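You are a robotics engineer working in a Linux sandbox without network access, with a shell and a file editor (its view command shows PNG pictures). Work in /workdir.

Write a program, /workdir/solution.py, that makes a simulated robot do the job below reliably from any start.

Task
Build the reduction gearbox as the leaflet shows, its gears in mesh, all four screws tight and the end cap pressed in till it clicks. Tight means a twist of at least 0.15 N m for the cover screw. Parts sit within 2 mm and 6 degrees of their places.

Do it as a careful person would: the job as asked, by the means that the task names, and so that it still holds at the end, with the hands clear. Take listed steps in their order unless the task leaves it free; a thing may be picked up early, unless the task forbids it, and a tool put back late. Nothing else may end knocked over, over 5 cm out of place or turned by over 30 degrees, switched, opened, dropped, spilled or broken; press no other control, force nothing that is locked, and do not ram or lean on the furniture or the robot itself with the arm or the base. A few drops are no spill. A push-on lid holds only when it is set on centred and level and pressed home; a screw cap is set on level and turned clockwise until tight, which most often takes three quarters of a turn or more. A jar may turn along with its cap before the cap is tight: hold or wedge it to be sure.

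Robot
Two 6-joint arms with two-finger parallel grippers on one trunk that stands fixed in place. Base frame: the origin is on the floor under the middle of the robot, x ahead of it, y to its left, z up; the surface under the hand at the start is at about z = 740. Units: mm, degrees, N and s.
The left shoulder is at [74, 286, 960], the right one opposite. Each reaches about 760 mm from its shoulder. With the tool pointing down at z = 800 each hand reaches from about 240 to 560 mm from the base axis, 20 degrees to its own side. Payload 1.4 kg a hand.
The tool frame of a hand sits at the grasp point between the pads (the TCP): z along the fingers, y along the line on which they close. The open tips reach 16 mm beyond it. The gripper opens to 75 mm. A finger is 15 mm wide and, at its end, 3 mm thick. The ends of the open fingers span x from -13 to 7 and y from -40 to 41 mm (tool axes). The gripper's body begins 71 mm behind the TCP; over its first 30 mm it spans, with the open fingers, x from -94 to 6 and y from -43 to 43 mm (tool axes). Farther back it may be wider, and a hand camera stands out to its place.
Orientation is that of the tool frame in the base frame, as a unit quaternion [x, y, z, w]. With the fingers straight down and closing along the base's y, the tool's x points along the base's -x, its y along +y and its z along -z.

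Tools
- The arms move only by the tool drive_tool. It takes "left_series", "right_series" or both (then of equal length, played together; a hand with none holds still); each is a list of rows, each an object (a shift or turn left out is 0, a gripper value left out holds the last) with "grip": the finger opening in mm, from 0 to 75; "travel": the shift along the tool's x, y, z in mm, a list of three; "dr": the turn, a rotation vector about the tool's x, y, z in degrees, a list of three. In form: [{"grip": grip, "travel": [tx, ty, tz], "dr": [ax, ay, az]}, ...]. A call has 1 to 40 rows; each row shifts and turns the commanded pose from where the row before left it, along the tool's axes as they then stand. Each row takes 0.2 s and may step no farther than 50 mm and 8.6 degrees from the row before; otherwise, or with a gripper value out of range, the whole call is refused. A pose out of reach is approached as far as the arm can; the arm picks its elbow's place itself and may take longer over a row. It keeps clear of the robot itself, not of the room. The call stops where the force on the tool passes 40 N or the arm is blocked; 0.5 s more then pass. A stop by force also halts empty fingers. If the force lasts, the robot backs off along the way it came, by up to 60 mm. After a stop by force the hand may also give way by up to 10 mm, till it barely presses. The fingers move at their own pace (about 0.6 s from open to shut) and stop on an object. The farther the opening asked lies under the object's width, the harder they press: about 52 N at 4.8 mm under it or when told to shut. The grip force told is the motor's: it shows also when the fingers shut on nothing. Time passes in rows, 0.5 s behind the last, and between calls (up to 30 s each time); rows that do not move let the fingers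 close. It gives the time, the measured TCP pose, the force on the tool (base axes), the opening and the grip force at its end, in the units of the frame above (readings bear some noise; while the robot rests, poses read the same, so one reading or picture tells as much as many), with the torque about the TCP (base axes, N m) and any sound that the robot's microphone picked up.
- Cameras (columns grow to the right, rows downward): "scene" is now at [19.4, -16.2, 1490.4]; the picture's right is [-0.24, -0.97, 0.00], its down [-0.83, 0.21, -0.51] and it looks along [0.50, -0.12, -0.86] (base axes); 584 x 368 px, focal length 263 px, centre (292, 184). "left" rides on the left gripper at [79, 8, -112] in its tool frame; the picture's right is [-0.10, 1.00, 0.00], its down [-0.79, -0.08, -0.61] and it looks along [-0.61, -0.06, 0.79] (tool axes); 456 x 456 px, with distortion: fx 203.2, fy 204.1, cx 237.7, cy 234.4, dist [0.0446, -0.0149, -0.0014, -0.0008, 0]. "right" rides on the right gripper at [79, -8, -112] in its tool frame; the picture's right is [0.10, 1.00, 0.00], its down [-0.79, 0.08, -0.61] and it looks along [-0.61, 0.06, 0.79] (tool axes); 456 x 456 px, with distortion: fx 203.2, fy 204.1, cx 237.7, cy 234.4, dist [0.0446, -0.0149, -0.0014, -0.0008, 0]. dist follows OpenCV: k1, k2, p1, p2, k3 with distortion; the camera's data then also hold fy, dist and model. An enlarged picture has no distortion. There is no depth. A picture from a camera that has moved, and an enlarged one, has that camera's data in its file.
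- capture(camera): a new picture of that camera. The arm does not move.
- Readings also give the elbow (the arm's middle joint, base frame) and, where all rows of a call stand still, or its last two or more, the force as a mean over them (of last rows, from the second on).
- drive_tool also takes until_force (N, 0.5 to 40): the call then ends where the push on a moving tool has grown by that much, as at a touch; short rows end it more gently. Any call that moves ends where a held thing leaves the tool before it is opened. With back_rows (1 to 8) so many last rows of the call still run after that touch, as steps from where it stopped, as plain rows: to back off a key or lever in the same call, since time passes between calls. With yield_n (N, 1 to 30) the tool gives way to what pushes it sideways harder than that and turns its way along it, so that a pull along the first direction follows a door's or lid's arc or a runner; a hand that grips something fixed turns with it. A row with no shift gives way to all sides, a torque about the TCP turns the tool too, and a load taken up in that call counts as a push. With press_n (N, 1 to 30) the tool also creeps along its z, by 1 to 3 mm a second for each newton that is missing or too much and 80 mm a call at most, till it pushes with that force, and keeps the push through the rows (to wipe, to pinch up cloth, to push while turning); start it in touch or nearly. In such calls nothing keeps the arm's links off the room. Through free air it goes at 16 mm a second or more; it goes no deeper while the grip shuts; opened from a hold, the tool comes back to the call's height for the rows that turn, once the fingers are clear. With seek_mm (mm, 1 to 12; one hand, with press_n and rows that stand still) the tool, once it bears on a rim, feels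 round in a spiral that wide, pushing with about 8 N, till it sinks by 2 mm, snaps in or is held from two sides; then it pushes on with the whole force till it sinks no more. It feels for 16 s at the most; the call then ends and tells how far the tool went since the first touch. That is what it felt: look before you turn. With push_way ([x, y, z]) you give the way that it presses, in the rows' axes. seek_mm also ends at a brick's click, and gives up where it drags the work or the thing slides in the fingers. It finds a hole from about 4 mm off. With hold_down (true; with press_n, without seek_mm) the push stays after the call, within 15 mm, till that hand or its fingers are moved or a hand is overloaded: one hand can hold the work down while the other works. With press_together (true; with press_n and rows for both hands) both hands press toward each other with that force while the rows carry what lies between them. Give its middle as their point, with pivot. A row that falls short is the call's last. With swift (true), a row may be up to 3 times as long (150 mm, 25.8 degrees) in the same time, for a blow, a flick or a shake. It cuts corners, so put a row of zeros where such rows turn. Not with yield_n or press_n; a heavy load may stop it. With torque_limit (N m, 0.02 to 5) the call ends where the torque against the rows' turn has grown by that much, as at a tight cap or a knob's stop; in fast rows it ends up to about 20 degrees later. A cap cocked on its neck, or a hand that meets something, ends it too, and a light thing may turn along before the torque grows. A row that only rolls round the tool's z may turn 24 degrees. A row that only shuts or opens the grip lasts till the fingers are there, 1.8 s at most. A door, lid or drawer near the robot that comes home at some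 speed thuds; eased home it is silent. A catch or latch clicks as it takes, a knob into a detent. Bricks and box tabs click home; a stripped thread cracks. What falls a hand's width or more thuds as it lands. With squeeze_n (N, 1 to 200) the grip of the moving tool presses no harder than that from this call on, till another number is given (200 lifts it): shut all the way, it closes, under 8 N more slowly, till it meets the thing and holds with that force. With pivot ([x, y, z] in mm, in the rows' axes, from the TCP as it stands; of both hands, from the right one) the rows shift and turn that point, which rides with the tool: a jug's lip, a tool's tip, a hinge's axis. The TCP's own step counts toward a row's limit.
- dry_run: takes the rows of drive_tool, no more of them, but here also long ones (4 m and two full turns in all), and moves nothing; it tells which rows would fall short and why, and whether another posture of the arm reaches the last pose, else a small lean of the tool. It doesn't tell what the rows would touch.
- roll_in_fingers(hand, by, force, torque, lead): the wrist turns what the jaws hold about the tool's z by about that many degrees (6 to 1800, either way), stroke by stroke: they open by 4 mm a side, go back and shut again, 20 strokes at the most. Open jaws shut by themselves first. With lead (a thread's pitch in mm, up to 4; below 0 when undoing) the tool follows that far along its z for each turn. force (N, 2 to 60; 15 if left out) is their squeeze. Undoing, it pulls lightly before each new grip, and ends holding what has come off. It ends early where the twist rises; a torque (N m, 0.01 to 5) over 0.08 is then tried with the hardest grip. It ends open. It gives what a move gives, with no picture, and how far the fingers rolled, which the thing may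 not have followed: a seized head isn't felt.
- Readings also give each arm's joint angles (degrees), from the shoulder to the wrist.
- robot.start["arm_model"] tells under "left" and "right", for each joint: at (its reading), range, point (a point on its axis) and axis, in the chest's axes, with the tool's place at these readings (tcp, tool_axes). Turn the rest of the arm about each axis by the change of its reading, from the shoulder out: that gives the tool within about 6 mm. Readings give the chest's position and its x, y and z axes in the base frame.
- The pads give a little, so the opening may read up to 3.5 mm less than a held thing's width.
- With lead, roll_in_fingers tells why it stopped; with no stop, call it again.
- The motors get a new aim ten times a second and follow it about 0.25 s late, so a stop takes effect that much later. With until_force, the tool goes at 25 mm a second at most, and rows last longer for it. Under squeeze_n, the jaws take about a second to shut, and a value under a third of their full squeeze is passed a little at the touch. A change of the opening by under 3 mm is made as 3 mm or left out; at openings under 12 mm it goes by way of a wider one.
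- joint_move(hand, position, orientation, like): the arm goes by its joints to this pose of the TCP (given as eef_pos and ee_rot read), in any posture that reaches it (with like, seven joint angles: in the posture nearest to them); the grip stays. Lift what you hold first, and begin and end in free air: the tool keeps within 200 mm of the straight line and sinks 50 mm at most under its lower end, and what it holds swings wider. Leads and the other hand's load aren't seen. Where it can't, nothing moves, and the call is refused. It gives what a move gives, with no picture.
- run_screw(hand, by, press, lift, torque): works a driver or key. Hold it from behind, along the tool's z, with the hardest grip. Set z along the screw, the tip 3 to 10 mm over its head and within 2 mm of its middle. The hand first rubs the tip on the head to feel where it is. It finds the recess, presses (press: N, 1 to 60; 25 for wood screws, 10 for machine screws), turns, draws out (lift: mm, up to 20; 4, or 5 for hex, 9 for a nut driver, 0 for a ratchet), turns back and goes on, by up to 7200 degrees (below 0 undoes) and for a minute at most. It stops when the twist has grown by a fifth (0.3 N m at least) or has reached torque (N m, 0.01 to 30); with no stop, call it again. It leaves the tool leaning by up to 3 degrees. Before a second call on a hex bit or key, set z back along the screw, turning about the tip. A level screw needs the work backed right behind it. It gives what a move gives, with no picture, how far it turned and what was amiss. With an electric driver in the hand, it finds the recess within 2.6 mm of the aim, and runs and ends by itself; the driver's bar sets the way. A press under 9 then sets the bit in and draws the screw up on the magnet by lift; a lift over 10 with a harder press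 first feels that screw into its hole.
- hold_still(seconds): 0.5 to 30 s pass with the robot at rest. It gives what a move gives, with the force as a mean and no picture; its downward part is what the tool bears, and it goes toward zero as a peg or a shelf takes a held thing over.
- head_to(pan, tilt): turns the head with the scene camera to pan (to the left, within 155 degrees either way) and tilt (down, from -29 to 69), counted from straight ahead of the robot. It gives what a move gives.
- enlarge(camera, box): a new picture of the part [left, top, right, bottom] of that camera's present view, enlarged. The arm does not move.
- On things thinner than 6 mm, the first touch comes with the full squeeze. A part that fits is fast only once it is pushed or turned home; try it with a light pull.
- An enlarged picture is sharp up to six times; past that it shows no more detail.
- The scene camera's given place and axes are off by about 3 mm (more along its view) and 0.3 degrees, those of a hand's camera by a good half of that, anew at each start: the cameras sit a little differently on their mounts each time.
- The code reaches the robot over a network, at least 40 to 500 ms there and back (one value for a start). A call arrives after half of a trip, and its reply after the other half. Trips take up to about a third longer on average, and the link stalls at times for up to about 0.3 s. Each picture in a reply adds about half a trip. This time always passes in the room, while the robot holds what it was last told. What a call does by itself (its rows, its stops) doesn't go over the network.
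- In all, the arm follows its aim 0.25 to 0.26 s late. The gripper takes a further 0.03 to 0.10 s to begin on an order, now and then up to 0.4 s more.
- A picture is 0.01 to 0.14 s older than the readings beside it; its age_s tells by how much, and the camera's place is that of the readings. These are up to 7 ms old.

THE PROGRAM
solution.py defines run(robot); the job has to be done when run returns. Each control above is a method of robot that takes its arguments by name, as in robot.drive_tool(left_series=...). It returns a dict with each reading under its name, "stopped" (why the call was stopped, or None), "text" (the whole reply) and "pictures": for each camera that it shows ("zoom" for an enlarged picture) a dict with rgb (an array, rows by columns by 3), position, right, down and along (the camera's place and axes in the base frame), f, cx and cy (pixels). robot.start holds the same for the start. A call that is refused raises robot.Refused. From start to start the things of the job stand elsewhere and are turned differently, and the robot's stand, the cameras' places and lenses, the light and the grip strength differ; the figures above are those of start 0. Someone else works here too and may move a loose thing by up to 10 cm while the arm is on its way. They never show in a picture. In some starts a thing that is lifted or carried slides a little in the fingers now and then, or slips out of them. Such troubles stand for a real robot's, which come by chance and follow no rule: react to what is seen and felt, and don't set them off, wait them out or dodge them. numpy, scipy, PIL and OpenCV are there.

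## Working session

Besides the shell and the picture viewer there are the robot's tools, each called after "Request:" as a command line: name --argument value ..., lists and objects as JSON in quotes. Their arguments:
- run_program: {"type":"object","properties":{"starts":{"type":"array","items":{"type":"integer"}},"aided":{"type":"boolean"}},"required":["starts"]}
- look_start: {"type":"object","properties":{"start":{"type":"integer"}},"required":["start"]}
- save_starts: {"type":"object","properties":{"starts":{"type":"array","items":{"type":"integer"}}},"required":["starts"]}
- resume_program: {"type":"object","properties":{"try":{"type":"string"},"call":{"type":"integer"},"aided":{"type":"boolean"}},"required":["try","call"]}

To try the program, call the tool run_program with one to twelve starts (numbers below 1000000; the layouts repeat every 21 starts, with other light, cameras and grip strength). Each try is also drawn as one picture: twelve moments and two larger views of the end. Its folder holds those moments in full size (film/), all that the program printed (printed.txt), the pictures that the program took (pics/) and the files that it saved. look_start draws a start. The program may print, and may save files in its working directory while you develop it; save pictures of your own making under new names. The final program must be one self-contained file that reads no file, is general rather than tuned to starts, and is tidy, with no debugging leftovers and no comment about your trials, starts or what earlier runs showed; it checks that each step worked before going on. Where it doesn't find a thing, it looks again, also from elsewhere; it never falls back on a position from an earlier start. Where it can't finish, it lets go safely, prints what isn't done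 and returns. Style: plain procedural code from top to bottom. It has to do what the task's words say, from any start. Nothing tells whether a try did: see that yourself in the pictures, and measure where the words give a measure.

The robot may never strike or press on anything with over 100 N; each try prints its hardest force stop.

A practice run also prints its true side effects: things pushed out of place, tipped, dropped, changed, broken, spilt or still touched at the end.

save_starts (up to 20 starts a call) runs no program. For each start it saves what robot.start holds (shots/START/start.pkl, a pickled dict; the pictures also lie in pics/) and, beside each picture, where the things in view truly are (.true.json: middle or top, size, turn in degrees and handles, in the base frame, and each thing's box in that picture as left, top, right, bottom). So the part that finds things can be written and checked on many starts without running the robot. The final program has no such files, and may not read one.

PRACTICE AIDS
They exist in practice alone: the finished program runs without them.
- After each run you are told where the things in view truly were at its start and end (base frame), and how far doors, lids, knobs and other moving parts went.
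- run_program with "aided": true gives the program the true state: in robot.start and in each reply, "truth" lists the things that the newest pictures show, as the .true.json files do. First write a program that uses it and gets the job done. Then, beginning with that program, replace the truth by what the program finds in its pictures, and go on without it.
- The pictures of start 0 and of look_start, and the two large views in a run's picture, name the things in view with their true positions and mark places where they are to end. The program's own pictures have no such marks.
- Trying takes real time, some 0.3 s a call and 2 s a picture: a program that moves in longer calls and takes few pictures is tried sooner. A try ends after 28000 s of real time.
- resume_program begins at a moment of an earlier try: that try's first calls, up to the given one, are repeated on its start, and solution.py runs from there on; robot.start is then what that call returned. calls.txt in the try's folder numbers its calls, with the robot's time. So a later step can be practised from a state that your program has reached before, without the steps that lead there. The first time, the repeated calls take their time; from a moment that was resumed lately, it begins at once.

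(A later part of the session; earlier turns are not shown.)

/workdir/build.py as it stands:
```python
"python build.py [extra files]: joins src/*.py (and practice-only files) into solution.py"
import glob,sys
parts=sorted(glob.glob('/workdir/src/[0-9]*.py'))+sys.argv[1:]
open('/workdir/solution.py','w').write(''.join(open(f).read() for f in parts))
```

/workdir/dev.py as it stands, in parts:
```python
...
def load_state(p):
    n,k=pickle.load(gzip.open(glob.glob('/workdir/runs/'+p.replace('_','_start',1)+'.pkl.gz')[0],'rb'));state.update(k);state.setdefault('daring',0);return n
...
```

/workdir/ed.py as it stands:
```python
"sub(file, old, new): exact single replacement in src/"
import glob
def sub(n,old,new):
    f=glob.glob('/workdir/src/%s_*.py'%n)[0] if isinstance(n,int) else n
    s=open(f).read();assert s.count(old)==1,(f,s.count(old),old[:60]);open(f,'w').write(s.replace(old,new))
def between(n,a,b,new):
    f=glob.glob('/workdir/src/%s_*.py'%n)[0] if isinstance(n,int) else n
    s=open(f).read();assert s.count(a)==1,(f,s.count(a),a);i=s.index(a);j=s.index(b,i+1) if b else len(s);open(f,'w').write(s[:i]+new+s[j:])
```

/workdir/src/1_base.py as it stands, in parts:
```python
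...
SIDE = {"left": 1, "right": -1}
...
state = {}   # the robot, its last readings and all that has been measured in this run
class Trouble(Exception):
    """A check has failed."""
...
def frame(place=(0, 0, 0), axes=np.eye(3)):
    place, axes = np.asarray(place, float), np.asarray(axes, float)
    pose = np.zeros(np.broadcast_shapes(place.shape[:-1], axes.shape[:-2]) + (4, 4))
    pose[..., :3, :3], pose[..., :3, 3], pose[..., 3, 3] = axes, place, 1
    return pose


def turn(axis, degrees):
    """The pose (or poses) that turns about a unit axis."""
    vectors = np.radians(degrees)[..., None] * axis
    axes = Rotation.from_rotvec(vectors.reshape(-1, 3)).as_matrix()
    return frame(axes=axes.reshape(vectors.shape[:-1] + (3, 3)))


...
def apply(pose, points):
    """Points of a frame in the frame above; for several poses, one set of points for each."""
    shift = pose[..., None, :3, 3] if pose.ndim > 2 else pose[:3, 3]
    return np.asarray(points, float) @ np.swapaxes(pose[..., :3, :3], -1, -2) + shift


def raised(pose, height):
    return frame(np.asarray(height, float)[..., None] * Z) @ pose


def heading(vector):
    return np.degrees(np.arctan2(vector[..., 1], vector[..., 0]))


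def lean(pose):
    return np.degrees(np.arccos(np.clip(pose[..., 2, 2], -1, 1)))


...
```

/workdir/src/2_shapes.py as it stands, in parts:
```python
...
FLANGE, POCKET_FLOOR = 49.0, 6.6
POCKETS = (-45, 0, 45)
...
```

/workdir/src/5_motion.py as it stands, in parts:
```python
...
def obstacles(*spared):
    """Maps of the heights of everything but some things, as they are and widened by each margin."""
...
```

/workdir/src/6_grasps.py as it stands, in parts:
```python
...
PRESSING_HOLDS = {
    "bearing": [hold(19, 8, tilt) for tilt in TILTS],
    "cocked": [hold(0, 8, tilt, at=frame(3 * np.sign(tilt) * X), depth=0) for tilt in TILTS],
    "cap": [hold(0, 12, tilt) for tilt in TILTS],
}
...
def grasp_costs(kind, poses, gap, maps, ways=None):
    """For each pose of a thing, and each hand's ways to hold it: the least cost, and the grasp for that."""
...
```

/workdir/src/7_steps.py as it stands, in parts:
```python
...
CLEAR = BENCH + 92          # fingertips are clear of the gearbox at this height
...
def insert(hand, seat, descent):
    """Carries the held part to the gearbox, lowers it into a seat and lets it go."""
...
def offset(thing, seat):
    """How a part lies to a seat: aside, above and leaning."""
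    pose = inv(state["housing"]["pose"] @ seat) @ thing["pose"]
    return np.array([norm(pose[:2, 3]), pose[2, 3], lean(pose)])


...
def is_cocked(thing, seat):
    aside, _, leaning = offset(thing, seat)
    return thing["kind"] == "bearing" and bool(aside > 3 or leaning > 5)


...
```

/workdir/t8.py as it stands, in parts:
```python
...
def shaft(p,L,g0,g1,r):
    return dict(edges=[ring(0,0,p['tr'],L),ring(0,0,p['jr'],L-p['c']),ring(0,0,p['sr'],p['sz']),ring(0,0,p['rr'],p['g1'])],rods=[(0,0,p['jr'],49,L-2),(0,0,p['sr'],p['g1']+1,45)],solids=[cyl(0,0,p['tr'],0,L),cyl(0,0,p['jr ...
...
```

```bash
cd /workdir && diff src_bak9/7_steps.py src/7_steps.py | head -120; python show.py 053_189 317 318 c2 k1
```

```text
16a17,18
> # Where to touch a cocked bearing: how far from its middle, how near to its seat the fingers can follow it, and a cost.
> COCKED_TOUCHES = np.array([(8, 1.5, 0), (9.5, 9, 6)])
46c48,49
<     it on a spiral, and a gear that stands on teeth also to and fro. Tells whether it got down; if not, it is lifted back."""
---
>     it on a spiral, and a gear that stands on teeth also to and fro. Tells whether it got down; if not,
>     it is lifted back."""
103,104c106,107
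< def inspect(hand, thing):
<     """Measures how a part lies in the gearbox, level or cocked. Gives its pose as the hand finds it."""
---
> def inspect(hand, thing, seat):
>     """Measures how a part lies in its seat, level or cocked. Gives its pose as the hand finds it."""
110c113
<     level = [gearbox @ raised(expected, rise) for rise in (0, -4, -9)]
---
>     level = [gearbox @ raised(expected, -min(drop, offset(thing, seat)[1])) for drop in (0, 4, 9)]
132c135
<             return inspect(hand, thing)
---
>             return inspect(hand, thing, seat)
136,138c139,143
<         twins = [(other, gearbox @ seat) for other, seat in state["built"] if other == kind and seat[2, 3] == seats[0][2, 3]]
<         poses = [gearbox @ resting(kind, (0, 0), leaning, azimuth, level) for level in ((57, 67) if covered else (13.5, FLANGE))
<                  for leaning, azimuth in ([(78, azimuth) for azimuth in range(0, 360, 20)] if kind == "screw" else [(0, 0)])]
---
>         twins = [(other, gearbox @ seat) for other, seat in state["built"]
>                  if other == kind and abs(seat - seats[0])[2, 3] < 1]
>         turns = [(78, azimuth) for azimuth in range(0, 360, 20)] if kind == "screw" else [(0, 0)]
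>         poses = [gearbox @ resting(kind, (0, 0), leaning, azimuth, level)
>                  for level in ((57, 67) if covered else (13.5, FLANGE)) for leaning, azimuth in turns]
149,152c154,158
<     high, aside = aside / 14 - axis, frame(cocked * pose[:3, :3] @ aside)
<     ways, spot = PRESSING_HOLDS["cocked" if cocked else kind], frame(9.5 * high / norm(high) if cocked else 0 * high)
<     (costs,), (grasps,) = grasp_costs(kind, [raised(pose @ spot, 9)], 0, obstacles(thing), ways)
<     costs += np.repeat([0.5 * (hand in state["parked"]) for hand in SIDE], len(ways))
---
>     high, aside = turn(Z, heading(aside / 14 - axis))[:3, 0], frame(cocked * pose[:3, :3] @ aside)
>     ways, touches = PRESSING_HOLDS["cocked" if cocked else kind], COCKED_TOUCHES if cocked else np.array([(0, 9, 0)])
>     spots = frame(touches[:, :1] * high)
>     costs, grasps = grasp_costs(kind, raised(pose @ spots, touches[:, 1]), 0, obstacles(thing), ways)
>     costs += touches[:, 2:] + np.repeat([0.5 * (hand in state["parked"]) for hand in SIDE], len(ways))
154c160,161
<     hand, grasp = list(SIDE)[costs.argmin() // len(ways)], seat @ spot @ grasps[costs.argmin()]
---
>     touch, k = np.unravel_index(costs.argmin(), costs.shape)
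>     hand, grasp = list(SIDE)[k // len(ways)], seat @ spots[touch] @ grasps[touch, k]
172c179
<     inspect(hand, thing)
---
>     inspect(hand, thing, seat)
184c191,192
<             stroke = max((run[good] for run, good in zip(*(np.split(each, np.flatnonzero(~fine)) for each in (angles, fine)))), key=len)
---
>             runs = np.split(np.arange(len(angles)), np.flatnonzero(~fine))
>             stroke = angles[max((run[fine[run]] for run in runs), key=len)]
200,202c208,210
<     foot, bottom = thing["pose"][:3, 3], -np.inf
<     travel(hand, raised(at(angles[len(angles) // 2]), 28), grip=23)
<     foot = inspect(hand, thing)[:3, 3]
---
>     foot, bottom, halfway = thing["pose"][:3, 3], -np.inf, angles[len(angles) // 2]
>     travel(hand, raised(at(halfway), 28), grip=23)
>     foot = inspect(hand, thing, seat)[:3, 3]
205c213
<     move(hand, [raised(at(angle), 14) for angle in arc(angles[len(angles) // 2], angles[0])], swift=True)
---
>     move(hand, [raised(at(angle), 14) for angle in arc(halfway, angles[0])], swift=True)
223c231
<     move(hand, [raised(at(angle), 28) for angle in np.r_[angles[0], arc(angles[0], angles[len(angles) // 2])]], swift=True)
---
>     move(hand, [raised(at(angle), 28) for angle in np.r_[angles[0], arc(angles[0], halfway)]], swift=True)
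225c233
<     inspect(hand, thing)
---
>     inspect(hand, thing, seat)
257,258c265,266
<     seats = [seat for seat in seats if not any(other in SHAFTS and kind in SHAFTS and np.allclose(seat[:2, 3], taken[:2, 3])
<                                                for other, taken in state["built"])]
---
>     taken = [seat for other, seat in state["built"] if other in SHAFTS and kind in SHAFTS]
>     seats = [seat for seat in seats if not any(np.allclose(seat[:2, 3], other[:2, 3]) for other in taken)]
274c282,283
<         plan = fetch([thing] if on_gearbox(thing) else loose(kind), [state["housing"]["pose"] @ raised(seat, rise) for seat in seats])
---
>         targets = [state["housing"]["pose"] @ raised(seat, rise) for seat in seats]
>         plan = fetch([thing] if on_gearbox(thing) else loose(kind), targets)
278c287
<             inspect(plan["hand"], thing)
---
>             inspect(plan["hand"], thing, seat)
283a293
>         require("snap" in state["heard"], "the cap hasn't clicked")
```

View /workdir/v/a.png

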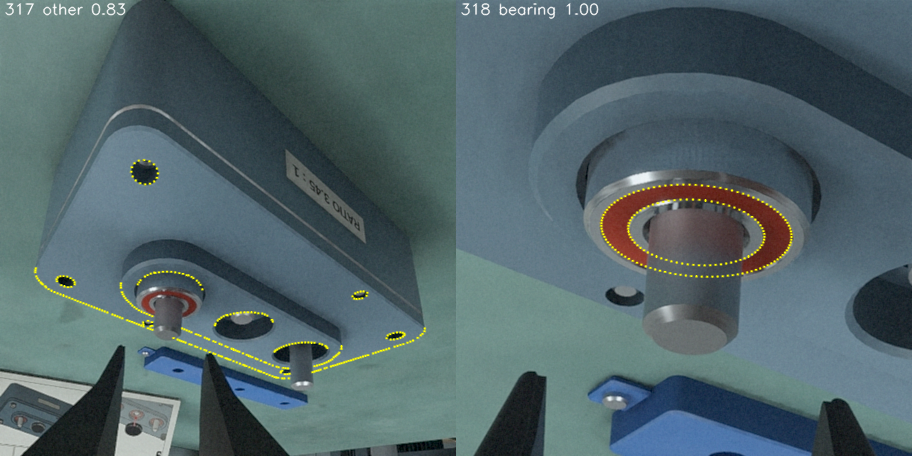

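```bash
cd /workdir && echo 180; awk -F'[][ ]' '$2>=676 && $2<=700' runs/053_start180/log.txt | cut -c1-200; echo; awk -F'[][ ]' '$2>=470 && $2<=500' runs/053_start180/log.txt | cut -c1-200; echo 191;  awk -F'[][ ]' '$2>=126 && $2<=200' runs/053_start191/log.txt | cut -c1-260
```

```text
180
[677 1479s]    look r screw q 0.86 [ -0.4  -4.2  -6.5 -29.5  -1.5   6.3]
[677 1479s]  RAKED [11.2 11.9  0. ]
[677 1479s]  plan screw [ 375. -398.  744.] lean 78 right cost 5.29 stage [404. 142. 743.] lean 78 w 13 gap 6 tilts 36 36 2.1s
[677 1479s]  PICK screw right
[679 1488s]    look r screw q 0.88 [ 1.2 -0.2  2.   0.9  1.1  0. ]
[681 1491s]    look r screw q 0.88 [-0.4  0.5 -0.2  0.6  0.9 -0. ]
[683 1495s]   picked 11.6 50.8 [-1.   0.   0.1 -0.2 -0.3 -0.1]
[683 1495s]  SET DOWN [404. 142. 743.] lean 78
[685 1500s]    look r screw q 0.77 [ 0.7 -0.3 -0.5 -1.  -1.3  0. ]
[687 1504s]   let go 11.6
[688 1506s] STOP stopped in row 1 (right hand): the force on the tool passed its limit at 40 N (the reading
[689 1507s]  plan screw [404. 142. 743.] lean 78 left cost 1.71 final w 13 gap 6 tilts -36 42 0.5s
[689 1507s]  PICK screw left
[692 1522s]    look l screw q 0.85 [ 4.1  1.6 -2.8  1.8 -0.7 -1.7]
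[694 1524s]    look l screw q 0.79 [-0.5 -0.6 -1.  -0.2 -0.3 -0. ]
[696 1528s]   picked 11.9 50.9 [ 1.4  0.   0.1 -0.2  0.3  0. ]
[698 1534s]    look l screw q 0.72 [-0.5  0.1 -1.1  0.2  0.3 -0. ]
[699 1534s]    look l gearbox q 0.84 [ 0.5 -0.   1.2  0.  -0.1  0.5]
[700 1534s]    look l gearbox q 0.84 [ 0.   0.1  1.4  0.  -0.1 -0. ]

[470 991s] STOP stopped in row 5 (right hand): the torque grew by the amount asked; the commanded pose is 
[470 991s]    stroke [-8.6  0.4  3.1] z 816.8 10.5 0.08
[473 995s]    look r gearbox q 0.70 [ 0.9 -0.3  0.7 -0.5 -0.1  0.2]
[474 995s]    look r screw q 0.89 [ 0.4 -0.2 -1.   0.3 -0.5  0. ]
[474 995s]   INSPECT screw [-80.31 -35.35  39.89] lean 0.6
[474 995s] ==== STEP 12 screw
[474 995s]  plan screw [ 325. -368.  744.] lean 78 left cost inf final w 13 gap 6 tilts -78 0 0.5s
[474 995s]  plan screw [ 369. -406.  744.] lean 79 left cost inf final w 13 gap 6 tilts -78 0 0.4s
[474 995s]  plan screw [ 662. -444.  743.] lean 79 left cost inf final w 13 gap 6 tilts -79 0 0.4s
[474 995s]  SNATCH [ 325. -368.  743.] cost inf
[474 995s]  RAKE plan [ 325. -368.  743.] cost 7.11 right [-20.   0.   0.] tilt 15
[474 995s]  SNATCH [ 369. -406.  743.] cost inf
[474 995s]  RAKE plan [ 369. -406.  743.] cost 7.50 right [26. 15.  0.] tilt 20
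[474 995s]  SNATCH [ 662. -444.  743.] cost 6.51 right 25 [  13.   -5.   16. -124.   90.   40.] [358.  82.]
[474 995s]  RAKE plan [ 662. -444.  743.] cost 7.87 right [-17.  10.   0.] tilt 42
[474 995s]  PICK screw right
[476 1011s]    look r screw q 0.79 [-0.3  5.1 -1.7  1.5 -0.1 -0. ]
[478 1013s]    look r screw q 0.65 [-0.8  3.8 -0.6 -0.9  0.6 -0. ]
[480 1016s]    look r screw q 0.73 [ 0.7 -3.1  2.6 -1.2  0.7  0. ]
[482 1018s]    look r screw q 0.72 [-1.   0.4  0.2 -0.3  0.2 -0. ]
[485 1024s] STOP stopped in row 1 (right hand): the held thing left the tool; the commanded pose is now the
[485 1024s]   let go 0.0
[487 1027s] TROUBLE the fingers have missed the screw < ['pick', 'fetch', 'install', 'f', 'persist', 'run']
[494 1032s]  SURVEY 11s yaw 121.2 hou[ 385 -135] cap[ 302 -531] scr[ 374 -417]L79 scr[ 667 -435]L79 scr[ 330 -357]L78
[494 1032s]  plan screw [ 325. -367.  744.] lean 78 left cost inf final w 13 gap 6 tilts -78 0 0.4s
[494 1032s]  plan screw [ 369. -406.  744.] lean 79 left cost inf final w 13 gap 6 tilts -78 0 0.4s
[494 1032s]  plan screw [ 671. -424.  743.] lean 79 left cost inf final w 13 gap 6 tilts -79 0 0.4s
[494 1032s]  SNATCH [ 325. -367.  743.] cost inf
[494 1032s]  RAKE plan [ 325. -367.  743.] cost 7.11 right [-20.   0.   0.] tilt 15
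[494 1032s]  SNATCH [ 369. -406.  743.] cost inf
[494 1032s]  RAKE plan [ 369. -406.  743.] cost 7.50 right [26. 15.  0.] tilt 20
[494 1032s]  SNATCH [ 671. -424.  743.] cost 7.01 right 25 [  16.   -5.   15. -135.   69.   53.] [364.  84.]
[494 1032s]  RAKE plan [ 671. -424.  743.] cost 7.87 right [-25.   0.   0.] tilt 42
[494 1032s]  PICK screw right
[496 1061s]    look r screw q 0.75 [ 0.   4.6  0.6 -0.1 -0.2  0. ]
[498 1063s]    look r screw q 0.84 [-0.1  1.  -0.3  1.6 -0.3 -1.7]
[500 1066s]    look r screw q 0.74 [-0.7 -2.2  0.1 -1.1  0.4 -0. ]
191
[128 204s]    look r cluster q 0.19 None
[130 206s]    look r cluster q 0.20 None
[131 208s] TROUBLE the cluster isn't where it was < ['locate', 'pick', 'fetch', 'install', 'f', 'persist']
[138 215s]  SURVEY 9s yaw 90.4 hou[501   7] cov[ 722 -306] bea[602 126] bea[468 351] bea[411 323] clu[611 -45]L46 cap[ 472 -123] pin[425 249] scr[ 558 -133]L77 scr[ 335 -384]L78 scr[ 404 -271] scr[ 404 -227]
[138 215s]  plan cluster [610. -65. 745.] lean 46 left cost 3.40 final w 17.1 gap 6 tilts 2 35 1.4s
[138 215s]  PICK cluster left
[140 235s]    look l cluster q 0.79 [-1.2 -1.8 -1.3  0.1  3.   0. ]
[142 243s]    look l cluster q 0.82 [ 0.3 -0.8  0.7  0.2  0.5  5.2]
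[144 247s]   let go 0.0
[146 250s] TROUBLE the fingers have missed the cluster < ['pick', 'fetch', 'install', 'f', 'persist', 'run']
[153 257s]  SURVEY 9s yaw 90.4 hou[501   7] cov[ 722 -306] bea[602 126] bea[411 323] bea[468 351] clu[628 -53]L47 cap[ 472 -123] pin[426 249] scr[ 404 -227] scr[ 558 -133]L77 scr[ 335 -384]L78 scr[ 404 -271]
[153 257s]  plan cluster [618. -71. 745.] lean 47 left cost 6.18 stage [355.  26. 746.] lean 47 w 17.1 gap 6 tilts 23 11 5.8s
[153 257s]  PICK cluster left
[155 282s]    look l cluster q 0.71 [ 0.2 -1.9  0.6 -0.5  0.7 -0. ]
[157 290s]    look l cluster q 0.77 [-0.6 -0.8  1.8  0.3  0.7 -0. ]
[159 292s]    look l cluster q 0.71 [ 1.6  0.3 -1.6 -0.2 -0.3  0. ]
[161 293s]    look l cluster q 0.77 [-1.  -0.1  0.   0.2  0.1  0. ]
[164 298s]   let go 0.0
[166 300s] TROUBLE the fingers have missed the cluster < ['pick', 'fetch', 'install', 'f', 'persist', 'run']
[173 308s]  SURVEY 9s yaw 90.4 hou[501   7] cov[ 722 -306] bea[602 126] bea[468 351] bea[411 323] clu[611 -56]L38 cap[ 472 -123] pin[425 249] scr[ 558 -133]L77 scr[ 335 -384]L78 scr[ 404 -271] scr[ 404 -227]
[173 308s]  plan cluster [614. -73. 743.] lean 38 left cost 2.96 final w 17.1 gap 6 tilts 58 20 1.3s
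[173 308s]  PICK cluster left
[175 328s]    look l cluster q 0.88 [-1.7 -1.4 -1.5 -0.1  1.4  6.3]
[177 335s]    look l cluster q 0.93 [-0.3 -0.6  0.9 -0.1  0.   0. ]
[179 337s]    look l cluster q 0.93 [ 0.5  0.1 -0.4  0.  -0.1 -0. ]
[181 339s]    look l cluster q 0.92 [-1.2  0.3  0.4  0.1  0.2  0. ]
[184 343s]   picked 16.1 49.4 [ 0.6 -0.   0.1  0.4 -0.  -0.1]
[186 348s]    look l cluster q 0.79 [ 0.4  0.  -0.7 -0.4 -0.2 -0. ]
[187 348s]    look l gearbox q 0.95 [-1.   0.7  0.8 -0.1  0.3 -0.1]
[188 348s]    look l gearbox q 0.93 [-0.3 -0.1  0.8 -0.2  0.4 -0.1]
[190 350s]    look l gearbox q 0.90 [-0.7 -0.1  1.3 -0.2  0.4 -0.1]
[190 350s]   aligned 62 [-0.07 -0.49 60.65] lean 0.6
[191 350s]    look l gearbox q 0.85 [-0.4 -0.3  1.3 -0.3  0.4 -0.1]
[193 353s]    look l gearbox q 0.97 [-0.2  0.3  0.7  0.   0.4  0.1]
[195 355s]    look l gearbox q 0.96 [ 0.7 -1.   0.7 -0.2  0.2  0.2]
[197 357s]    look l gearbox q 0.97 [-0.  -0.2  1.2 -0.1  0.3  0.1]
[199 359s]    look l gearbox q 0.95 [ 0.1 -0.6  1.6 -0.2  0.3 -0. ]
[199 359s]   aligned 16 [ 1.3   0.83 14.92] lean 0.3
[200 361s]    WIGGLE from [ 0.9 -0.9  2.7]
```

```bash
cd /workdir && echo 190; awk -F'[][ ]' '$2>=270 && $2<=335' runs/053_start190/log.txt | cut -c1-220; echo 191; awk '/==== STEP 15/{f=1} f' runs/053_start191/log.txt | cut -c1-200 | tail -14; grep -h "INSPECT cap" runs/053*/log.txt
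```

```text
190
[270 489s]    look r cover q 0.84 [ 0.1 -0.  -0.1  0.1 -0.5  0. ]
[271 489s]    look s cover q 1.00 [ 3.5  2.6 -0.1  0.   0.  -0.1]
[273 492s]    look s cover q 1.00 [ 4.   2.6  0.2 -0.  -0.  -0.1]
[275 494s]    look s cover q 1.00 [ 4.   2.5 -0.1  0.   0.  -0.1]
[277 496s]    look s cover q 1.00 [ 2.7  2.6 -0.   0.   0.  -0.3]
[279 498s]    look s cover q 1.00 [ 3.6  2.4  0.   0.   0.  -0.1]
[279 498s]   aligned 12 [ 0.15 -0.19 11.9 ] lean 0.1
[280 500s]    WIGGLE from [-0.2 -0.3  6.8]
[282 508s]   sink 4 BLOCKED [-0.8   1.24 14.95] lean 0.9 [-3.5, -4.7, -5.0]
[283 508s]    look r cover q 0.82 [ 0.1  0.  -0.  -0.  -0.3  0. ]
[284 508s]    look s cover q 1.00 [ 3.5  2.2  0.1  0.  -0.  -0. ]
[286 511s]    look s cover q 0.81 [ 3.2  7.3  0.1  0.  -0.  -0.1]
[288 513s]    look s cover q 1.00 [ 1.9  3.2 -0.1  0.   0.  -0.3]
[290 515s]    look s cover q 1.00 [ 1.5  3.9  0.1  0.  -0.  -0.3]
[292 517s]    look s cover q 0.23 None
[292 517s] TROUBLE the cover isn't seen over the housing < ['require', 'sight', 'align', 'insert', 'install', 'f']
[292 517s]  SET DOWN [ 428. -107.  740.] lean 0
[294 523s]    look r cover q 0.79 [ 0.  -0.2 -0.6  0.3  0.5 -0.1]
[296 527s]   let go 41.7
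[305 536s]  SURVEY 8s yaw -23.5 hou[421  92] cov[ 428 -107] bea[516 470] bea[385 455] bea[716 402] cap[534 -56] scr[ 284 -216]L76 scr[311 -59]L79 scr[ 343 -225] scr[ 340 -180]
[306 536s]    look s gearbox q 0.95 [ 0.4  0.3 -0.3 -0.  -0.1  0. ]
[306 536s]  plan cover [ 428. -107.  740.] lean 0 left cost 1.00 final w 42 gap 6 tilts 28 28 0.1s
[306 536s]  PICK cover left
[308 557s]    look l cover q 0.91 [-1.3 -2.3  2.   0.2  0.8 -0.1]
[310 559s]    look l cover q 0.92 [-0.7  1.   0.1  0.1 -0.2 -0.3]
[312 561s]    look l cover q 0.93 [-0.5  0.2  0.4 -0.   0.2  0. ]
[314 565s]   picked 41.4 52.7 [-0.8  0.  -1.3  0.3  0.3 -0.3]
[316 569s]    look l cover q 0.90 [ 0.6  0.  -0.2  0.  -0.4  0.2]
[317 569s]    look s cover q 0.96 [ 2.3  1.8  2.   0.1 -0.  -0.1]
[319 572s]    look s cover q 0.98 [ 1.9  2.2  0.9  0.1  0.1 -0.1]
[319 572s]   aligned 50 [ 0.74 -0.25 48.81] lean 0.3
[320 572s]    look s cover q 0.98 [ 1.9  2.1  1.   0.1  0.1 -0.1]
[322 576s]    look s cover q 0.96 [ 1.3  0.4  0.4  0.2  0.1 -0.1]
[324 578s]    look s cover q 0.96 [1.7 0.1 0.6 0.1 0.  0.1]
[326 580s]    look s cover q 0.96 [ 1.5 -0.5  0.4  0.1  0.1 -0. ]
[326 580s]   aligned 12 [-0.31 -0.38 11.7 ] lean 0.4
[327 582s]    WIGGLE from [0.7 1.  3.7]
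[328 588s]   sink 4 ok [ 0.77 -0.68  3.12] lean 0.3 [2.1, -2.1, -5.5]
[329 590s]    WIGGLE from [-0.4  0.6  3. ]
[330 596s]   sink -1 ok [ 0.86 -0.18  1.93] lean 0.3 [0.1, -1.3, 0.4]
[330 596s]   let go 41.4
[333 598s]    look l cover q 0.86 [ 0.7 -0.3  0.1 -0.   0.5  0.2]
[333 598s]   INSPECT cover [-0.06  0.03 50.65] lean 0.3
[333 598s] ==== STEP 8 bearing
[333 598s]  plan bearing [385. 455. 740.] lean 0 left cost 0.30 final w 28 gap 6 tilts 0 0 0.2s
[333 598s]  PICK bearing left
[335 604s]    look l bearing q 1.00 [-1.8 -0.5 -1.2  0.2  0.1 -0. ]
191
[786 1466s]   sink 1.5 ok [0.11 1.01 0.67] lean 0.4 [-0.7, -1.8, 0.1]
[786 1466s]   let go 32.2
[789 1468s]    look r gearbox q 0.87 [ 0.1 -0.3  2.  -0.1 -0.3  0. ]
[790 1468s]    look r cap q 0.86 [ 0.1 -0.5 -2.   1.4 -0.5  0. ]
[790 1468s]   INSPECT cap [ 0.1  -0.51 62.92] lean 2.0
[792 1474s]    look r gearbox q 0.83 [ 0.1 -0.3  1.9 -0.1 -0.3  0. ]
[794 1479s]    look r gearbox q 0.83 [-1.1 -0.8  1.8 -0.1 -0.3 -0.2]
[796 1483s]    look r gearbox q 0.84 [-0.4 -0.3  1.3 -0.  -0.3 -0.1]
[797 1488s]    strain [ -0.  -0. -10.   0.   0.   0.] at [498.4   3.1 838.9] aim-here [-0.3  0.1 -5.7] 0.1 F [-0.8, 0.5, 0.3] open 0.0
[798 1491s] HEARD snap
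[801 1494s]    look r gearbox q 0.87 [ 1.  -0.1  1.7 -0.1 -0.3  0.1]
[802 1494s]    look r cap q 0.85 [ 2.3 -0.4 -1.6 -0.2 -0.  -0. ]
[802 1494s]   INSPECT cap [ 0.15 -0.19 63.36] lean 0.2
[803 1504s] END built 15 troubles 3
[786 1747s]   INSPECT cap [-0.48 -0.48 62.92] lean 0.5
[798 1781s]   INSPECT cap [-0.23 -0.24 61.87] lean 0.6
[883 1862s]   INSPECT cap [ 0.31 -0.76 63.18] lean 0.3
[895 1896s]   INSPECT cap [ 0.47 -0.54 62.31] lean 0.5
[762 1276s]   INSPECT cap [ 0.34 -0.88 63.08] lean 1.6
[774 1301s]   INSPECT cap [ 0.44 -0.57 62.27] lean 0.8
[892 1786s]   INSPECT cap [-0.34  0.34 64.15] lean 0.9
[904 1820s]   INSPECT cap [ 0.28 -0.29 62.01] lean 0.5
[855 1506s]   INSPECT cap [ 0.25 -0.44 63.34] lean 0.5
[867 1531s]   INSPECT cap [ 0.52 -0.37 62.52] lean 0.7
[811 1347s]   INSPECT cap [-0.1  -0.47 62.96] lean 0.1
[823 1372s]   INSPECT cap [-0.13 -0.45 62.31] lean 0.8
[898 1664s]   INSPECT cap [ 0.98 -0.61 62.81] lean 1.6
[910 1694s]   INSPECT cap [ 0.35 -0.49 61.97] lean 0.5
[693 1176s]   INSPECT cap [ 0.08 -0.2  62.99] lean 0.6
[705 1204s]   INSPECT cap [-0.13 -0.46 62.77] lean 0.8
[824 1639s]   INSPECT cap [ 0.01  0.5  62.77] lean 2.1
[836 1669s]   INSPECT cap [ 0.22  0.59 62.38] lean 0.1
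[790 1468s]   INSPECT cap [ 0.1  -0.51 62.92] lean 2.0
[802 1494s]   INSPECT cap [ 0.15 -0.19 63.36] lean 0.2
```

```bash
cd /workdir && ls runs/053_start180 runs/053_start191 | head -60; sed -n '683,690p' runs/053_start180/calls.txt | cut -c1-400; python show.py 053_180 685 692 c2 k1
```

```text
runs/053_start180:
calls.txt
film
film.png
fits.pkl
log.txt
looks.pkl
pics
printed.txt
solution.py
step0.pkl.gz
step1.pkl.gz
step10.pkl.gz
step11.pkl.gz
step12.pkl.gz
step13.pkl.gz
step14.pkl.gz
step15.pkl.gz
step2.pkl.gz
step3.pkl.gz
step4.pkl.gz
step5.pkl.gz
step6.pkl.gz
step7.pkl.gz
step8.pkl.gz
step9.pkl.gz

runs/053_start191:
calls.txt
film
film.png
fits.pkl
log.txt
looks.pkl
pics
printed.txt
solution.py
step0.pkl.gz
step1.pkl.gz
step10.pkl.gz
step11.pkl.gz
step12.pkl.gz
step13.pkl.gz
step14.pkl.gz
step15.pkl.gz
step2.pkl.gz
step3.pkl.gz
step4.pkl.gz
step5.pkl.gz
step6.pkl.gz
step7.pkl.gz
step8.pkl.gz
step9.pkl.gz
683 1494.6 s drive_tool
684 1500.3 s drive_tool
685 1500.8 s enlarge
686 1502.7 s drive_tool
687 1504.5 s drive_tool
688 1505.7 s drive_tool
689 1507.3 s drive_tool
690 1516.2 s drive_tool
```

View /workdir/v/a.png

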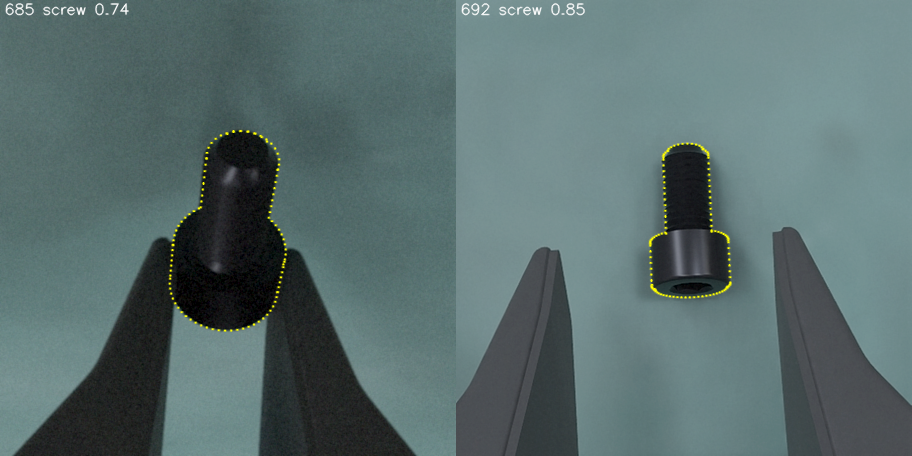

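```bash
cd /workdir && cat > /tmp/fix.py <<'EOF'
import sys
sys.path.insert(0, '/workdir')
from ed import sub, between
sub(7, '''def is_cocked(thing, seat):
    aside, _, leaning = offset(thing, seat)
    return thing["kind"] == "bearing" and bool(aside > 3 or leaning > 5)
''', '''def is_cocked(thing, seat):
    """Whether a bearing sits askew on its pocket. One that a shaft runs through is guided by that shaft."""
    aside, _, leaning = offset(thing, seat)
    guided = seat[2, 3] > FLANGE and abs(seat[0, 3]) > 1
    return thing["kind"] == "bearing" and not guided and bool(aside > 3 or leaning > 5)
''')
between(7, 'def press(thing, seat, forces):', '    clear = max(CLEAR', '''def plan_press(thing, seat):
    """The hand, its opening and its pose in the housing's frame for pressing a part home. A cocked bearing is
    touched on its high side with closed fingers, or if they can't get there, on both sides like a level one."""
    kind, pose = thing["kind"], state["housing"]["pose"] @ seat
    axis, aside = (inv(pose) @ thing["pose"])[:3, 2:].T * [1, 1, 0]
    high = turn(Z, heading(aside / 14 - axis))[:3, 0]
    for manner, radius, level in COCKED_TOUCHES * is_cocked(thing, seat) + [(kind, 0, 9)]:
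        ways, spot = PRESSING_HOLDS[manner], frame(radius * high)
        (costs,), (grasps,) = grasp_costs(kind, [raised(pose @ spot, level)], 0, obstacles(thing), ways)
        costs += np.repeat([0.5 * (hand in state["parked"]) for hand in SIDE], len(ways))
        if costs.min() < (np.inf if level > 5 else 9):
            return list(SIDE)[costs.argmin() // len(ways)], ways[0]["width"], seat @ spot @ grasps[costs.argmin()]
    raise Trouble(f"the {kind} can't be reached for pressing")


def press(thing, seat, forces):
    """Presses a bearing or the cap home with the fingertips, harder each time till it clicks.
    A cocked bearing is drawn to the middle of its pocket on the way."""
    kind, pose, cocked = thing["kind"], state["housing"]["pose"] @ seat, is_cocked(thing, seat)
    aside = frame(cocked * (thing["pose"] - pose)[:3, 3] * [1, 1, 0])
    hand, width, grasp = plan_press(thing, seat)
''')
sub(7, 'grip=ways[0]["width"])\n    proud', 'grip=width)\n    proud')
sub(7, '''# Where to touch a cocked bearing: how far from its middle, how near to its seat the fingers can follow it, and a cost.
COCKED_TOUCHES = np.array([(8, 1.5, 0), (9.5, 9, 6)])
''', '''# Where to touch a cocked bearing: how far from its middle, and how near to its seat the fingers must get there.
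COCKED_TOUCHES = [("cocked", 8, 1.5), ("cocked", 9.5, 9)]
''')
EOF
python /tmp/fix.py && sed -n '/^def plan_press/,/^def plan_strokes/p' src/7_steps.py
cat > t77.py <<'EOF'
"pressing plans for bearings that lean any way, in every pocket"
from dev import *
for run in sys.argv[1:]:
    for step,level in ((1,POCKET_FLOOR),(9,55)):
        load_state(run+'/step%d'%step);state['shunned']=[]
        for x in POCKETS:
            seat=frame([x,0,level]);o=[]
            if level>50 and x<0: continue
            for way in range(0,360,45):
                thing={'kind':'bearing','pose':state['housing']['pose']@raised(seat,6)@turn(Z,way)@turn(Y,12)}
                try:
                    h,w,g=plan_press(thing,seat);tip=apply(inv(seat)@g,16*Z)
                    o.append('%s%d/w%d/r%.0f'%(h[0],180-lean(g),w,norm(tip[:2])))
                except Trouble: o.append('NONE')
            print(run,level,x,' '.join(o))
EOF
python t77.py 053_185 053_189 053_191 053_190 053_180
```

```text
def plan_press(thing, seat):
    """The hand, its opening and its pose in the housing's frame for pressing a part home. A cocked bearing is
    touched on its high side with closed fingers, or if they can't get there, on both sides like a level one."""
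    kind, pose = thing["kind"], state["housing"]["pose"] @ seat
    axis, aside = (inv(pose) @ thing["pose"])[:3, 2:].T * [1, 1, 0]
    high = turn(Z, heading(aside / 14 - axis))[:3, 0]
    for manner, radius, level in COCKED_TOUCHES * is_cocked(thing, seat) + [(kind, 0, 9)]:
        ways, spot = PRESSING_HOLDS[manner], frame(radius * high)
        (costs,), (grasps,) = grasp_costs(kind, [raised(pose @ spot, level)], 0, obstacles(thing), ways)
        costs += np.repeat([0.5 * (hand in state["parked"]) for hand in SIDE], len(ways))
        if costs.min() < (np.inf if level > 5 else 9):
            return list(SIDE)[costs.argmin() // len(ways)], ways[0]["width"], seat @ spot @ grasps[costs.argmin()]
    raise Trouble(f"the {kind} can't be reached for pressing")


def press(thing, seat, forces):
    """Presses a bearing or the cap home with the fingertips, harder each time till it clicks.
    A cocked bearing is drawn to the middle of its pocket on the way."""
    kind, pose, cocked = thing["kind"], state["housing"]["pose"] @ seat, is_cocked(thing, seat)
    aside = frame(cocked * (thing["pose"] - pose)[:3, 3] * [1, 1, 0])
    hand, width, grasp = plan_press(thing, seat)
    clear = max(CLEAR - apply(state["housing"]["pose"] @ grasp, 16 * Z)[2], 25)
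    travel(hand, raised(aside @ state["housing"]["pose"] @ grasp, clear), grip=width)
    proud = max(offset(thing, seat)[1] + 4 * cocked, 4)
    for height in (clear, proud + 8, proud + 3):
        aim = look_at_gearbox(hand, 20 if height == clear else 8, (kind, thing["pose"])) @ grasp
        command = raised(aside @ aim, height)
        move(hand, [command], step=12)
    for force, place in zip(forces, (aside @ aim, aim, aim)):
        command, start = straining(hand, place, np.r_[-force * Z, 0, 0, 0]), command
        heard = state["heard"]
        if drive(hand, [command], step=4, rest=2, start=start)["stopped"]:
            command = None
        if command is None or state["heard"] != heard:
            break
    move(hand, [raised(aim, clear)], step=12, start=command)
    set_grip(hand, 45)
    thing["pose"] = raised(pose, 2)
    inspect(hand, thing, seat)


def plan_strokes(foot, maps):
053_185 6.6 -45 r9/w0/r5 r0/w0/r8 r0/w0/r8 r0/w0/r8 r0/w0/r8 r9/w0/r7 r0/w0/r8 r0/w0/r8
053_185 6.6 0 r9/w0/r6 r0/w0/r8 r0/w0/r8 r0/w0/r8 r0/w0/r8 r0/w0/r8 r0/w0/r8 r0/w0/r8
053_185 6.6 45 r0/w0/r8 r20/w0/r9 r27/w0/r14 r27/w0/r13 r20/w0/r9 r0/w0/r8 r0/w0/r8 r0/w0/r8
053_185 55 0 r9/w0/r4 r12/w0/r4 r41/w0/r13 r42/w0/r13 r9/w0/r4 r9/w0/r4 r9/w0/r4 r9/w0/r4
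053_185 55 45 r9/w19/r2 r9/w19/r2 r9/w19/r2 r9/w19/r2 r9/w19/r2 r9/w19/r2 r9/w19/r2 r9/w19/r2
053_189 6.6 -45 r9/w0/r6 r0/w0/r8 r0/w0/r8 r0/w0/r8 r0/w0/r8 r0/w0/r8 r0/w0/r8 r0/w0/r8
053_189 6.6 0 r0/w0/r8 r0/w0/r8 r9/w0/r10 r9/w0/r12 r9/w0/r12 r9/w0/r9 r0/w0/r8 r0/w0/r8
053_189 6.6 45 r9/w0/r5 r20/w0/r9 r27/w0/r13 r27/w0/r14 r20/w0/r9 r20/w0/r9 r9/w0/r5 r9/w0/r4Traceback (most recent call last):
  File "/workdir/t77.py", line 5, in <module>
    load_state(run+'/step%d'%step);state['shunned']=[]
    ~~~~~~~~~~^^^^^^^^^^^^^^^^^^^^
  File "/workdir/dev.py", line 18, in load_state
    n,k=pickle.load(gzip.open(glob.glob('/workdir/runs/'+p.replace('_','_start',1)+'.pkl.gz')[0],'rb'));state.update(k);state.setdefault('daring',0);return n
                              ~~~~~~~~~~~~~~~~~~~~~~~~~~~~~~~~~~~~~~~~~~~~~~~~~~~~~~~~~~~~~~~^^^
IndexError: list index out of range
```

```bash
cd /workdir && python - <<'EOF'
from ed import sub
sub(7,'if costs.min() < (np.inf if level > 5 else 9):','if np.isfinite(costs.min()):')
EOF
python t77.py 053_191 053_190 053_180 053_184 053_187; for s in 180 181 182 183 184 185 186 187 188 190 191; do echo -n "$s: "; awk '/==== STEP 9/{f=1} /==== STEP 10/{f=0} f' runs/053_start$s/log.txt | grep INSPECT | sed 's/.*INSPECT bearing//' | tr '\n' '|'; echo; done
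cat > tests/e.py <<'EOF'


def run(robot):
    print(robot.start["text"])
    r = robot.drive_tool(right_series=[{"grip": 22.8}]); print(r["text"])
EOF
python build.py tests/e.py
```

```text
053_191 6.6 -45 r20/w0/r7 r20/w0/r9 r20/w0/r11 r20/w0/r14 r20/w0/r12 r20/w0/r9 r20/w0/r4 r20/w0/r3
053_191 6.6 0 r20/w0/r7 r27/w0/r11 r27/w0/r13 r27/w0/r14 r27/w0/r12 r20/w0/r9 r20/w0/r4 r20/w0/r3
053_191 6.6 45 r27/w0/r6 r27/w0/r11 r27/w0/r13 r27/w0/r14 r27/w0/r12 r27/w0/r11 r27/w0/r6 r27/w0/r4
053_191 55 0 r27/w0/r6 r42/w0/r13 r42/w0/r13 r42/w0/r13 l27/w0/r4 r27/w0/r6 r27/w0/r4 r27/w0/r3
053_191 55 45 l20/w19/r4 l20/w19/r4 l20/w19/r4 l20/w19/r4 l20/w19/r4 l20/w19/r4 l20/w19/r4 l20/w19/r4
053_190 6.6 -45 r20/w0/r9 r20/w0/r4 r20/w0/r3 r20/w0/r7 r20/w0/r11 r27/w0/r13 r27/w0/r14 r27/w0/r12
053_190 6.6 0 r20/w0/r9 r20/w0/r4 r20/w0/r3 r20/w0/r7 r27/w0/r11 r27/w0/r13 r27/w0/r14 r27/w0/r12
053_190 6.6 45 r27/w0/r7 r27/w0/r4 r20/w0/r4 r27/w0/r11 r27/w0/r12 r27/w0/r14 r27/w0/r14 r27/w0/r11
053_190 55 0 l9/w0/r4 l9/w0/r4 l12/w0/r3 l42/w0/r13 l42/w0/r13 l42/w0/r13 l20/w0/r4 l9/w0/r4
053_190 55 45 l9/w19/r2 l9/w19/r2 l9/w19/r2 l9/w19/r2 l9/w19/r2 l9/w19/r2 l9/w19/r2 l9/w19/r2
053_180 6.6 -45 r20/w0/r9 r0/w0/r8 r0/w0/r8 r20/w0/r9 r0/w0/r8 r0/w0/r8 r0/w0/r8 r0/w0/r8
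053_180 6.6 0 r20/w0/r10 r0/w0/r8 r0/w0/r8 r0/w0/r8 r0/w0/r8 r0/w0/r8 r0/w0/r8 r0/w0/r8
053_180 6.6 45 r0/w0/r8 r0/w0/r8 r0/w0/r8 r0/w0/r8 r0/w0/r8 r0/w0/r8 r0/w0/r8 r0/w0/r8
053_180 55 0 r12/w0/r3 r12/w0/r3 r12/w0/r3 r12/w0/r3 r20/w0/r6 r9/w0/r4 r9/w0/r4 r9/w0/r4
053_180 55 45 r0/w19/r0 r0/w19/r0 r0/w19/r0 r0/w19/r0 r0/w19/r0 r0/w19/r0 r0/w19/r0 r0/w19/r0
053_184 6.6 -45 r20/w0/r7 r20/w0/r9 r20/w0/r11 r20/w0/r14 r20/w0/r13 r20/w0/r10 r20/w0/r6 r9/w0/r4
053_184 6.6 0 r20/w0/r6 r20/w0/r9 r27/w0/r13 r27/w0/r14 r20/w0/r13 r20/w0/r10 r20/w0/r6 r20/w0/r2
053_184 6.6 45 r27/w0/r6 r27/w0/r10 r27/w0/r12 r27/w0/r14 r27/w0/r12 r27/w0/r10 l9/w0/r5 r27/w0/r3
053_184 55 0 r20/w0/r6 l42/w0/r13 l42/w0/r13 l27/w0/r6 l20/w0/r4 l20/w0/r3 l20/w0/r4 l27/w0/r4
053_184 55 45 l20/w19/r4 l20/w19/r4 l20/w19/r4 l20/w19/r4 l20/w19/r4 l20/w19/r4 l20/w19/r4 l20/w19/r4
053_187 6.6 -45 r9/w0/r5 r9/w0/r7 r9/w0/r10 r9/w0/r12 r9/w0/r12 r9/w0/r8 r9/w0/r5 r9/w0/r4
053_187 6.6 0 r9/w0/r5 r9/w0/r7 r20/w0/r12 r20/w0/r14 r9/w0/r12 r9/w0/r8 r9/w0/r5 r9/w0/r4
053_187 6.6 45 r20/w0/r7 r20/w0/r9 r27/w0/r13 r27/w0/r14 r20/w0/r9 r20/w0/r9 r20/w0/r4 r20/w0/r3
053_187 55 0 r20/w0/r6 r27/w0/r6 r41/w0/r13 r42/w0/r13 l27/w0/r4 r20/w0/r4 r9/w0/r4 r9/w0/r4
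053_187 55 45 r20/w19/r4 r20/w19/r4 r20/w19/r4 r20/w19/r4 r20/w19/r4 r20/w19/r4 r20/w19/r4 r20/w19/r4
180:  [ 0.25 -0.77 58.11] lean 9.7| [ 0.04 -0.18 54.08] lean 0.2|
181:  [-0.    0.32 55.44] lean 7.0| [-0.09  0.02 54.12] lean 0.1|
182:  [-0.33 -0.19 54.  ] lean 0.2| [-0.    0.22 54.74] lean 0.5|
183:  [-0.27  0.27 54.08] lean 0.1| [-0.12  0.08 53.95] lean 0.0|
184:  [ 0.01  0.04 53.98] lean 0.1| [ 0.03  0.16 54.14] lean 0.3|
185:  [ 0.05 -0.8  61.58] lean 12.5| [ 0.37 -0.38 54.19] lean 0.2|
186:  [-0.6  -1.11 62.18] lean 15.6| [-0.17  0.14 54.05] lean 0.2|
187:  [-0.22 -0.08 54.3 ] lean 0.1| [-0.52 -0.53 54.13] lean 0.1|
188:  [ 0.85 -0.34 61.32] lean 12.3| [-0.84  0.12 54.05] lean 0.1|
190:  [ 0.39  0.43 55.92] lean 7.7| [-0.15 -0.09 54.07] lean 0.2|
191:  [ 0.13  0.74 58.06] lean 8.1| [-0.17  0.14 54.12] lean 0.1|
```

Request:
resume_program --try "053_start180" --call 687

```text
start 180: the program ran to its end; ended at 1506 s after 1 calls; force stops 1, the hardest at 40 N; side effects: none; picture: runs/054_start180/film.png
truly, at the start (base frame, mm): gearbox housing middle [431.0, -288.0, 769.0], turned 92.0 degrees; sealed bearing middle [295.0, 75.0, 744.0], turned 3.0 degrees; sealed bearing middle [477.0, -82.0, 744.0], turned -89.0 degrees; sealed bearing middle [469.0, 309.0, 744.0], turned 139.0 degrees; sealed bearing middle [460.0, 54.0, 744.0], turned 113.0 degrees; sealed bearing middle [622.0, 177.0, 744.0], turned 92.0 degrees; sealed bearing middle [664.0, 37.0, 744.0], turned -161.0 degrees; output shaft middle [381.0, 14.0, 780.0], turned -4.0 degrees; cluster gear shaft middle [595.0, -94.0, 768.0], turned -93.0 degrees; input pinion shaft middle [373.0, 328.0, 780.0], turned 2.0 degrees; gearbox cover middle [593.0, -308.0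, 749.0], turned 88.0 degrees; end cap middle [403.0, -126.0, 746.0], turned -156.0 degrees; cover screw middle [274.0, 1.0, 745.0], turned -135.0 degrees; cover screw middle [327.0, -358.0, 745.0], turned 131.0 degrees; cover screw middle [371.0, -419.0, 745.0], turned 168.0 degrees; red hex key middle [440.0, -490.0, 796.0], turned -90.0 degrees
truly, at the end (base frame, mm): gearbox housing middle [381.0, -137.0, 769.0], turned 121.0 degrees; sealed bearing middle [358.0, -98.0, 751.0], turned -11.0 degrees; sealed bearing middle [404.0, -175.0, 751.0], turned -98.0 degrees; sealed bearing middle [381.0, -136.0, 751.0], turned 84.0 degrees; output shaft middle [357.0, -97.0, 788.0], turned -20.0 degrees; cluster gear shaft middle [381.0, -136.0, 776.0], turned -76.0 degrees; input pinion shaft middle [404.0, -175.0, 788.0], turned -57.0 degrees; gearbox cover middle [381.0, -136.0, 799.0], turned -59.0 degrees; end cap middle [302.0, -524.0, 746.0], turned 129.0 degrees; cover screw middle [413.0, 147.0, 745.0], turned -174.0 degrees; leaflet middle [804.0, -60.0, 873.0], turned -92.0 degrees
clock: 1504.5
left_eef_pos: [94.7, 569.5, 1004.3]
left_ee_rot: [-0.662, 0.749, -0.003, 0.013]
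left_contact_force: [-0.8, 0.3, 0.9]
left_wrist_torque: [0.0, -0.02, 0.0]
left_opening: 22.7
left_grip_force: 0.1
left_joint angles: [-83.4, 8.9, 0.0, 89.3, 80.9, 88.7, -0.4]
left_elbow: [67.0, 360.1, 1220.9]
right_eef_pos: [412.6, 152.0, 761.1]
right_ee_rot: [-0.463, 0.836, 0.152, 0.25]
right_contact_force: [-1.4, -1.5, 8.9]
right_wrist_torque: [-0.13, 0.09, 0.0]
right_opening: 11.6
right_grip_force: 51.1
right_joint angles: [51.0, 59.9, 0.0, 69.0, 17.4, 84.9, -5.4]
right_elbow: [215.9, -107.3, 1092.9]
right joints allow a turn about the tool's z of: [120.0, -110.0]
chest position: [-0.1, -0.1, 959.9]
chest axes: [[1.0, 0.0, 0.0002], [0.0, 1.0, 0.0001], [-0.0002, -0.0001, 1.0]]
head pan, tilt: [0.0, 58.0]
clock: 1505.7
left_eef_pos: [94.8, 569.3, 1004.3]
left_ee_rot: [-0.662, 0.75, -0.003, 0.013]
left_contact_force: [0.1, 1.3, 1.5]
left_mean force: [-0.12, 0.35, -0.17]
left_wrist_torque: [0.02, 0.0, -0.04]
left_opening: 22.7
left_grip_force: 0.0
left_joint angles: [-83.3, 8.8, 0.0, 89.4, 80.9, 88.7, -0.4]
left_elbow: [67.0, 360.1, 1220.9]
right_eef_pos: [413.1, 152.2, 760.6]
right_ee_rot: [-0.462, 0.837, 0.152, 0.25]
right_contact_force: [0.0, -1.7, 1.4]
right_mean force: [-1.92, -3.8, 9.8]
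right_wrist_torque: [0.04, 0.05, 0.02]
right_opening: 22.7
right_grip_force: 0.0
right_joint angles: [50.9, 60.0, 0.0, 68.9, 17.3, 84.8, -5.3]
right_elbow: [216.9, -106.9, 1092.0]
right joints allow a turn about the tool's z of: [120.0, -110.0]
chest position: [0.0, 0.0, 959.9]
chest axes: [[1.0, 0.0, 0.0], [0.0, 1.0, 0.0], [0.0, 0.0, 1.0]]
head pan, tilt: [0.0, 58.0]
stops so far: 1, the hardest at 40 N
stopped in row 1 (right hand): the force on the tool passed its limit at 40 N (the readings are from after the stop); the commanded pose is now the measured one
```

```bash
cd /workdir && python show.py 053_191 128 140 142 155 161 175 181 186 c4 k0.75; awk -F'[][ ]' '$2>=118 && $2<=131' runs/053_start191/log.txt | cut -c1-200
```

```text
[118 181s]    look l gearbox q 0.87 [0.  0.3 0.8 0.2 0.2 0. ]
[118 181s]   aligned 16 [ 0.2  -0.4  16.86] lean 0.2
[119 183s]   sink 7 ok [0.38 0.11 9.37] lean 0.1 [0.3, -0.9, -2.0]
[120 184s]   sink 3 ok [-0.19  0.35  1.08] lean 0.1 [5.4, -3.6, -4.9]
[121 185s]   sink -1 ok [-0.42  0.34 -0.02] lean 0.2 [3.5, -3.2, 0.6]
[121 185s]   let go 10.8
[124 189s]    look l gearbox q 0.89 [ 0.9  0.1 -0.1  0.3  0.2  0.1]
[125 189s]    look l output q 0.88 [ 0.9 -0.1 -0.7  0.4 -0.3  0. ]
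[125 189s]   INSPECT output [44.67 -0.37  6.45] lean 0.3
[125 189s] ==== STEP 5 cluster
[125 189s]  plan cluster [612. -12. 740.] lean 0 right cost 1.73 final w 17.1 gap 6 tilts 42 42 0.2s
[125 189s]  PICK cluster right
[128 204s]    look r cluster q 0.19 None
[130 206s]    look r cluster q 0.20 None
[131 208s] TROUBLE the cluster isn't where it was < ['locate', 'pick', 'fetch', 'install', 'f', 'persist']
```

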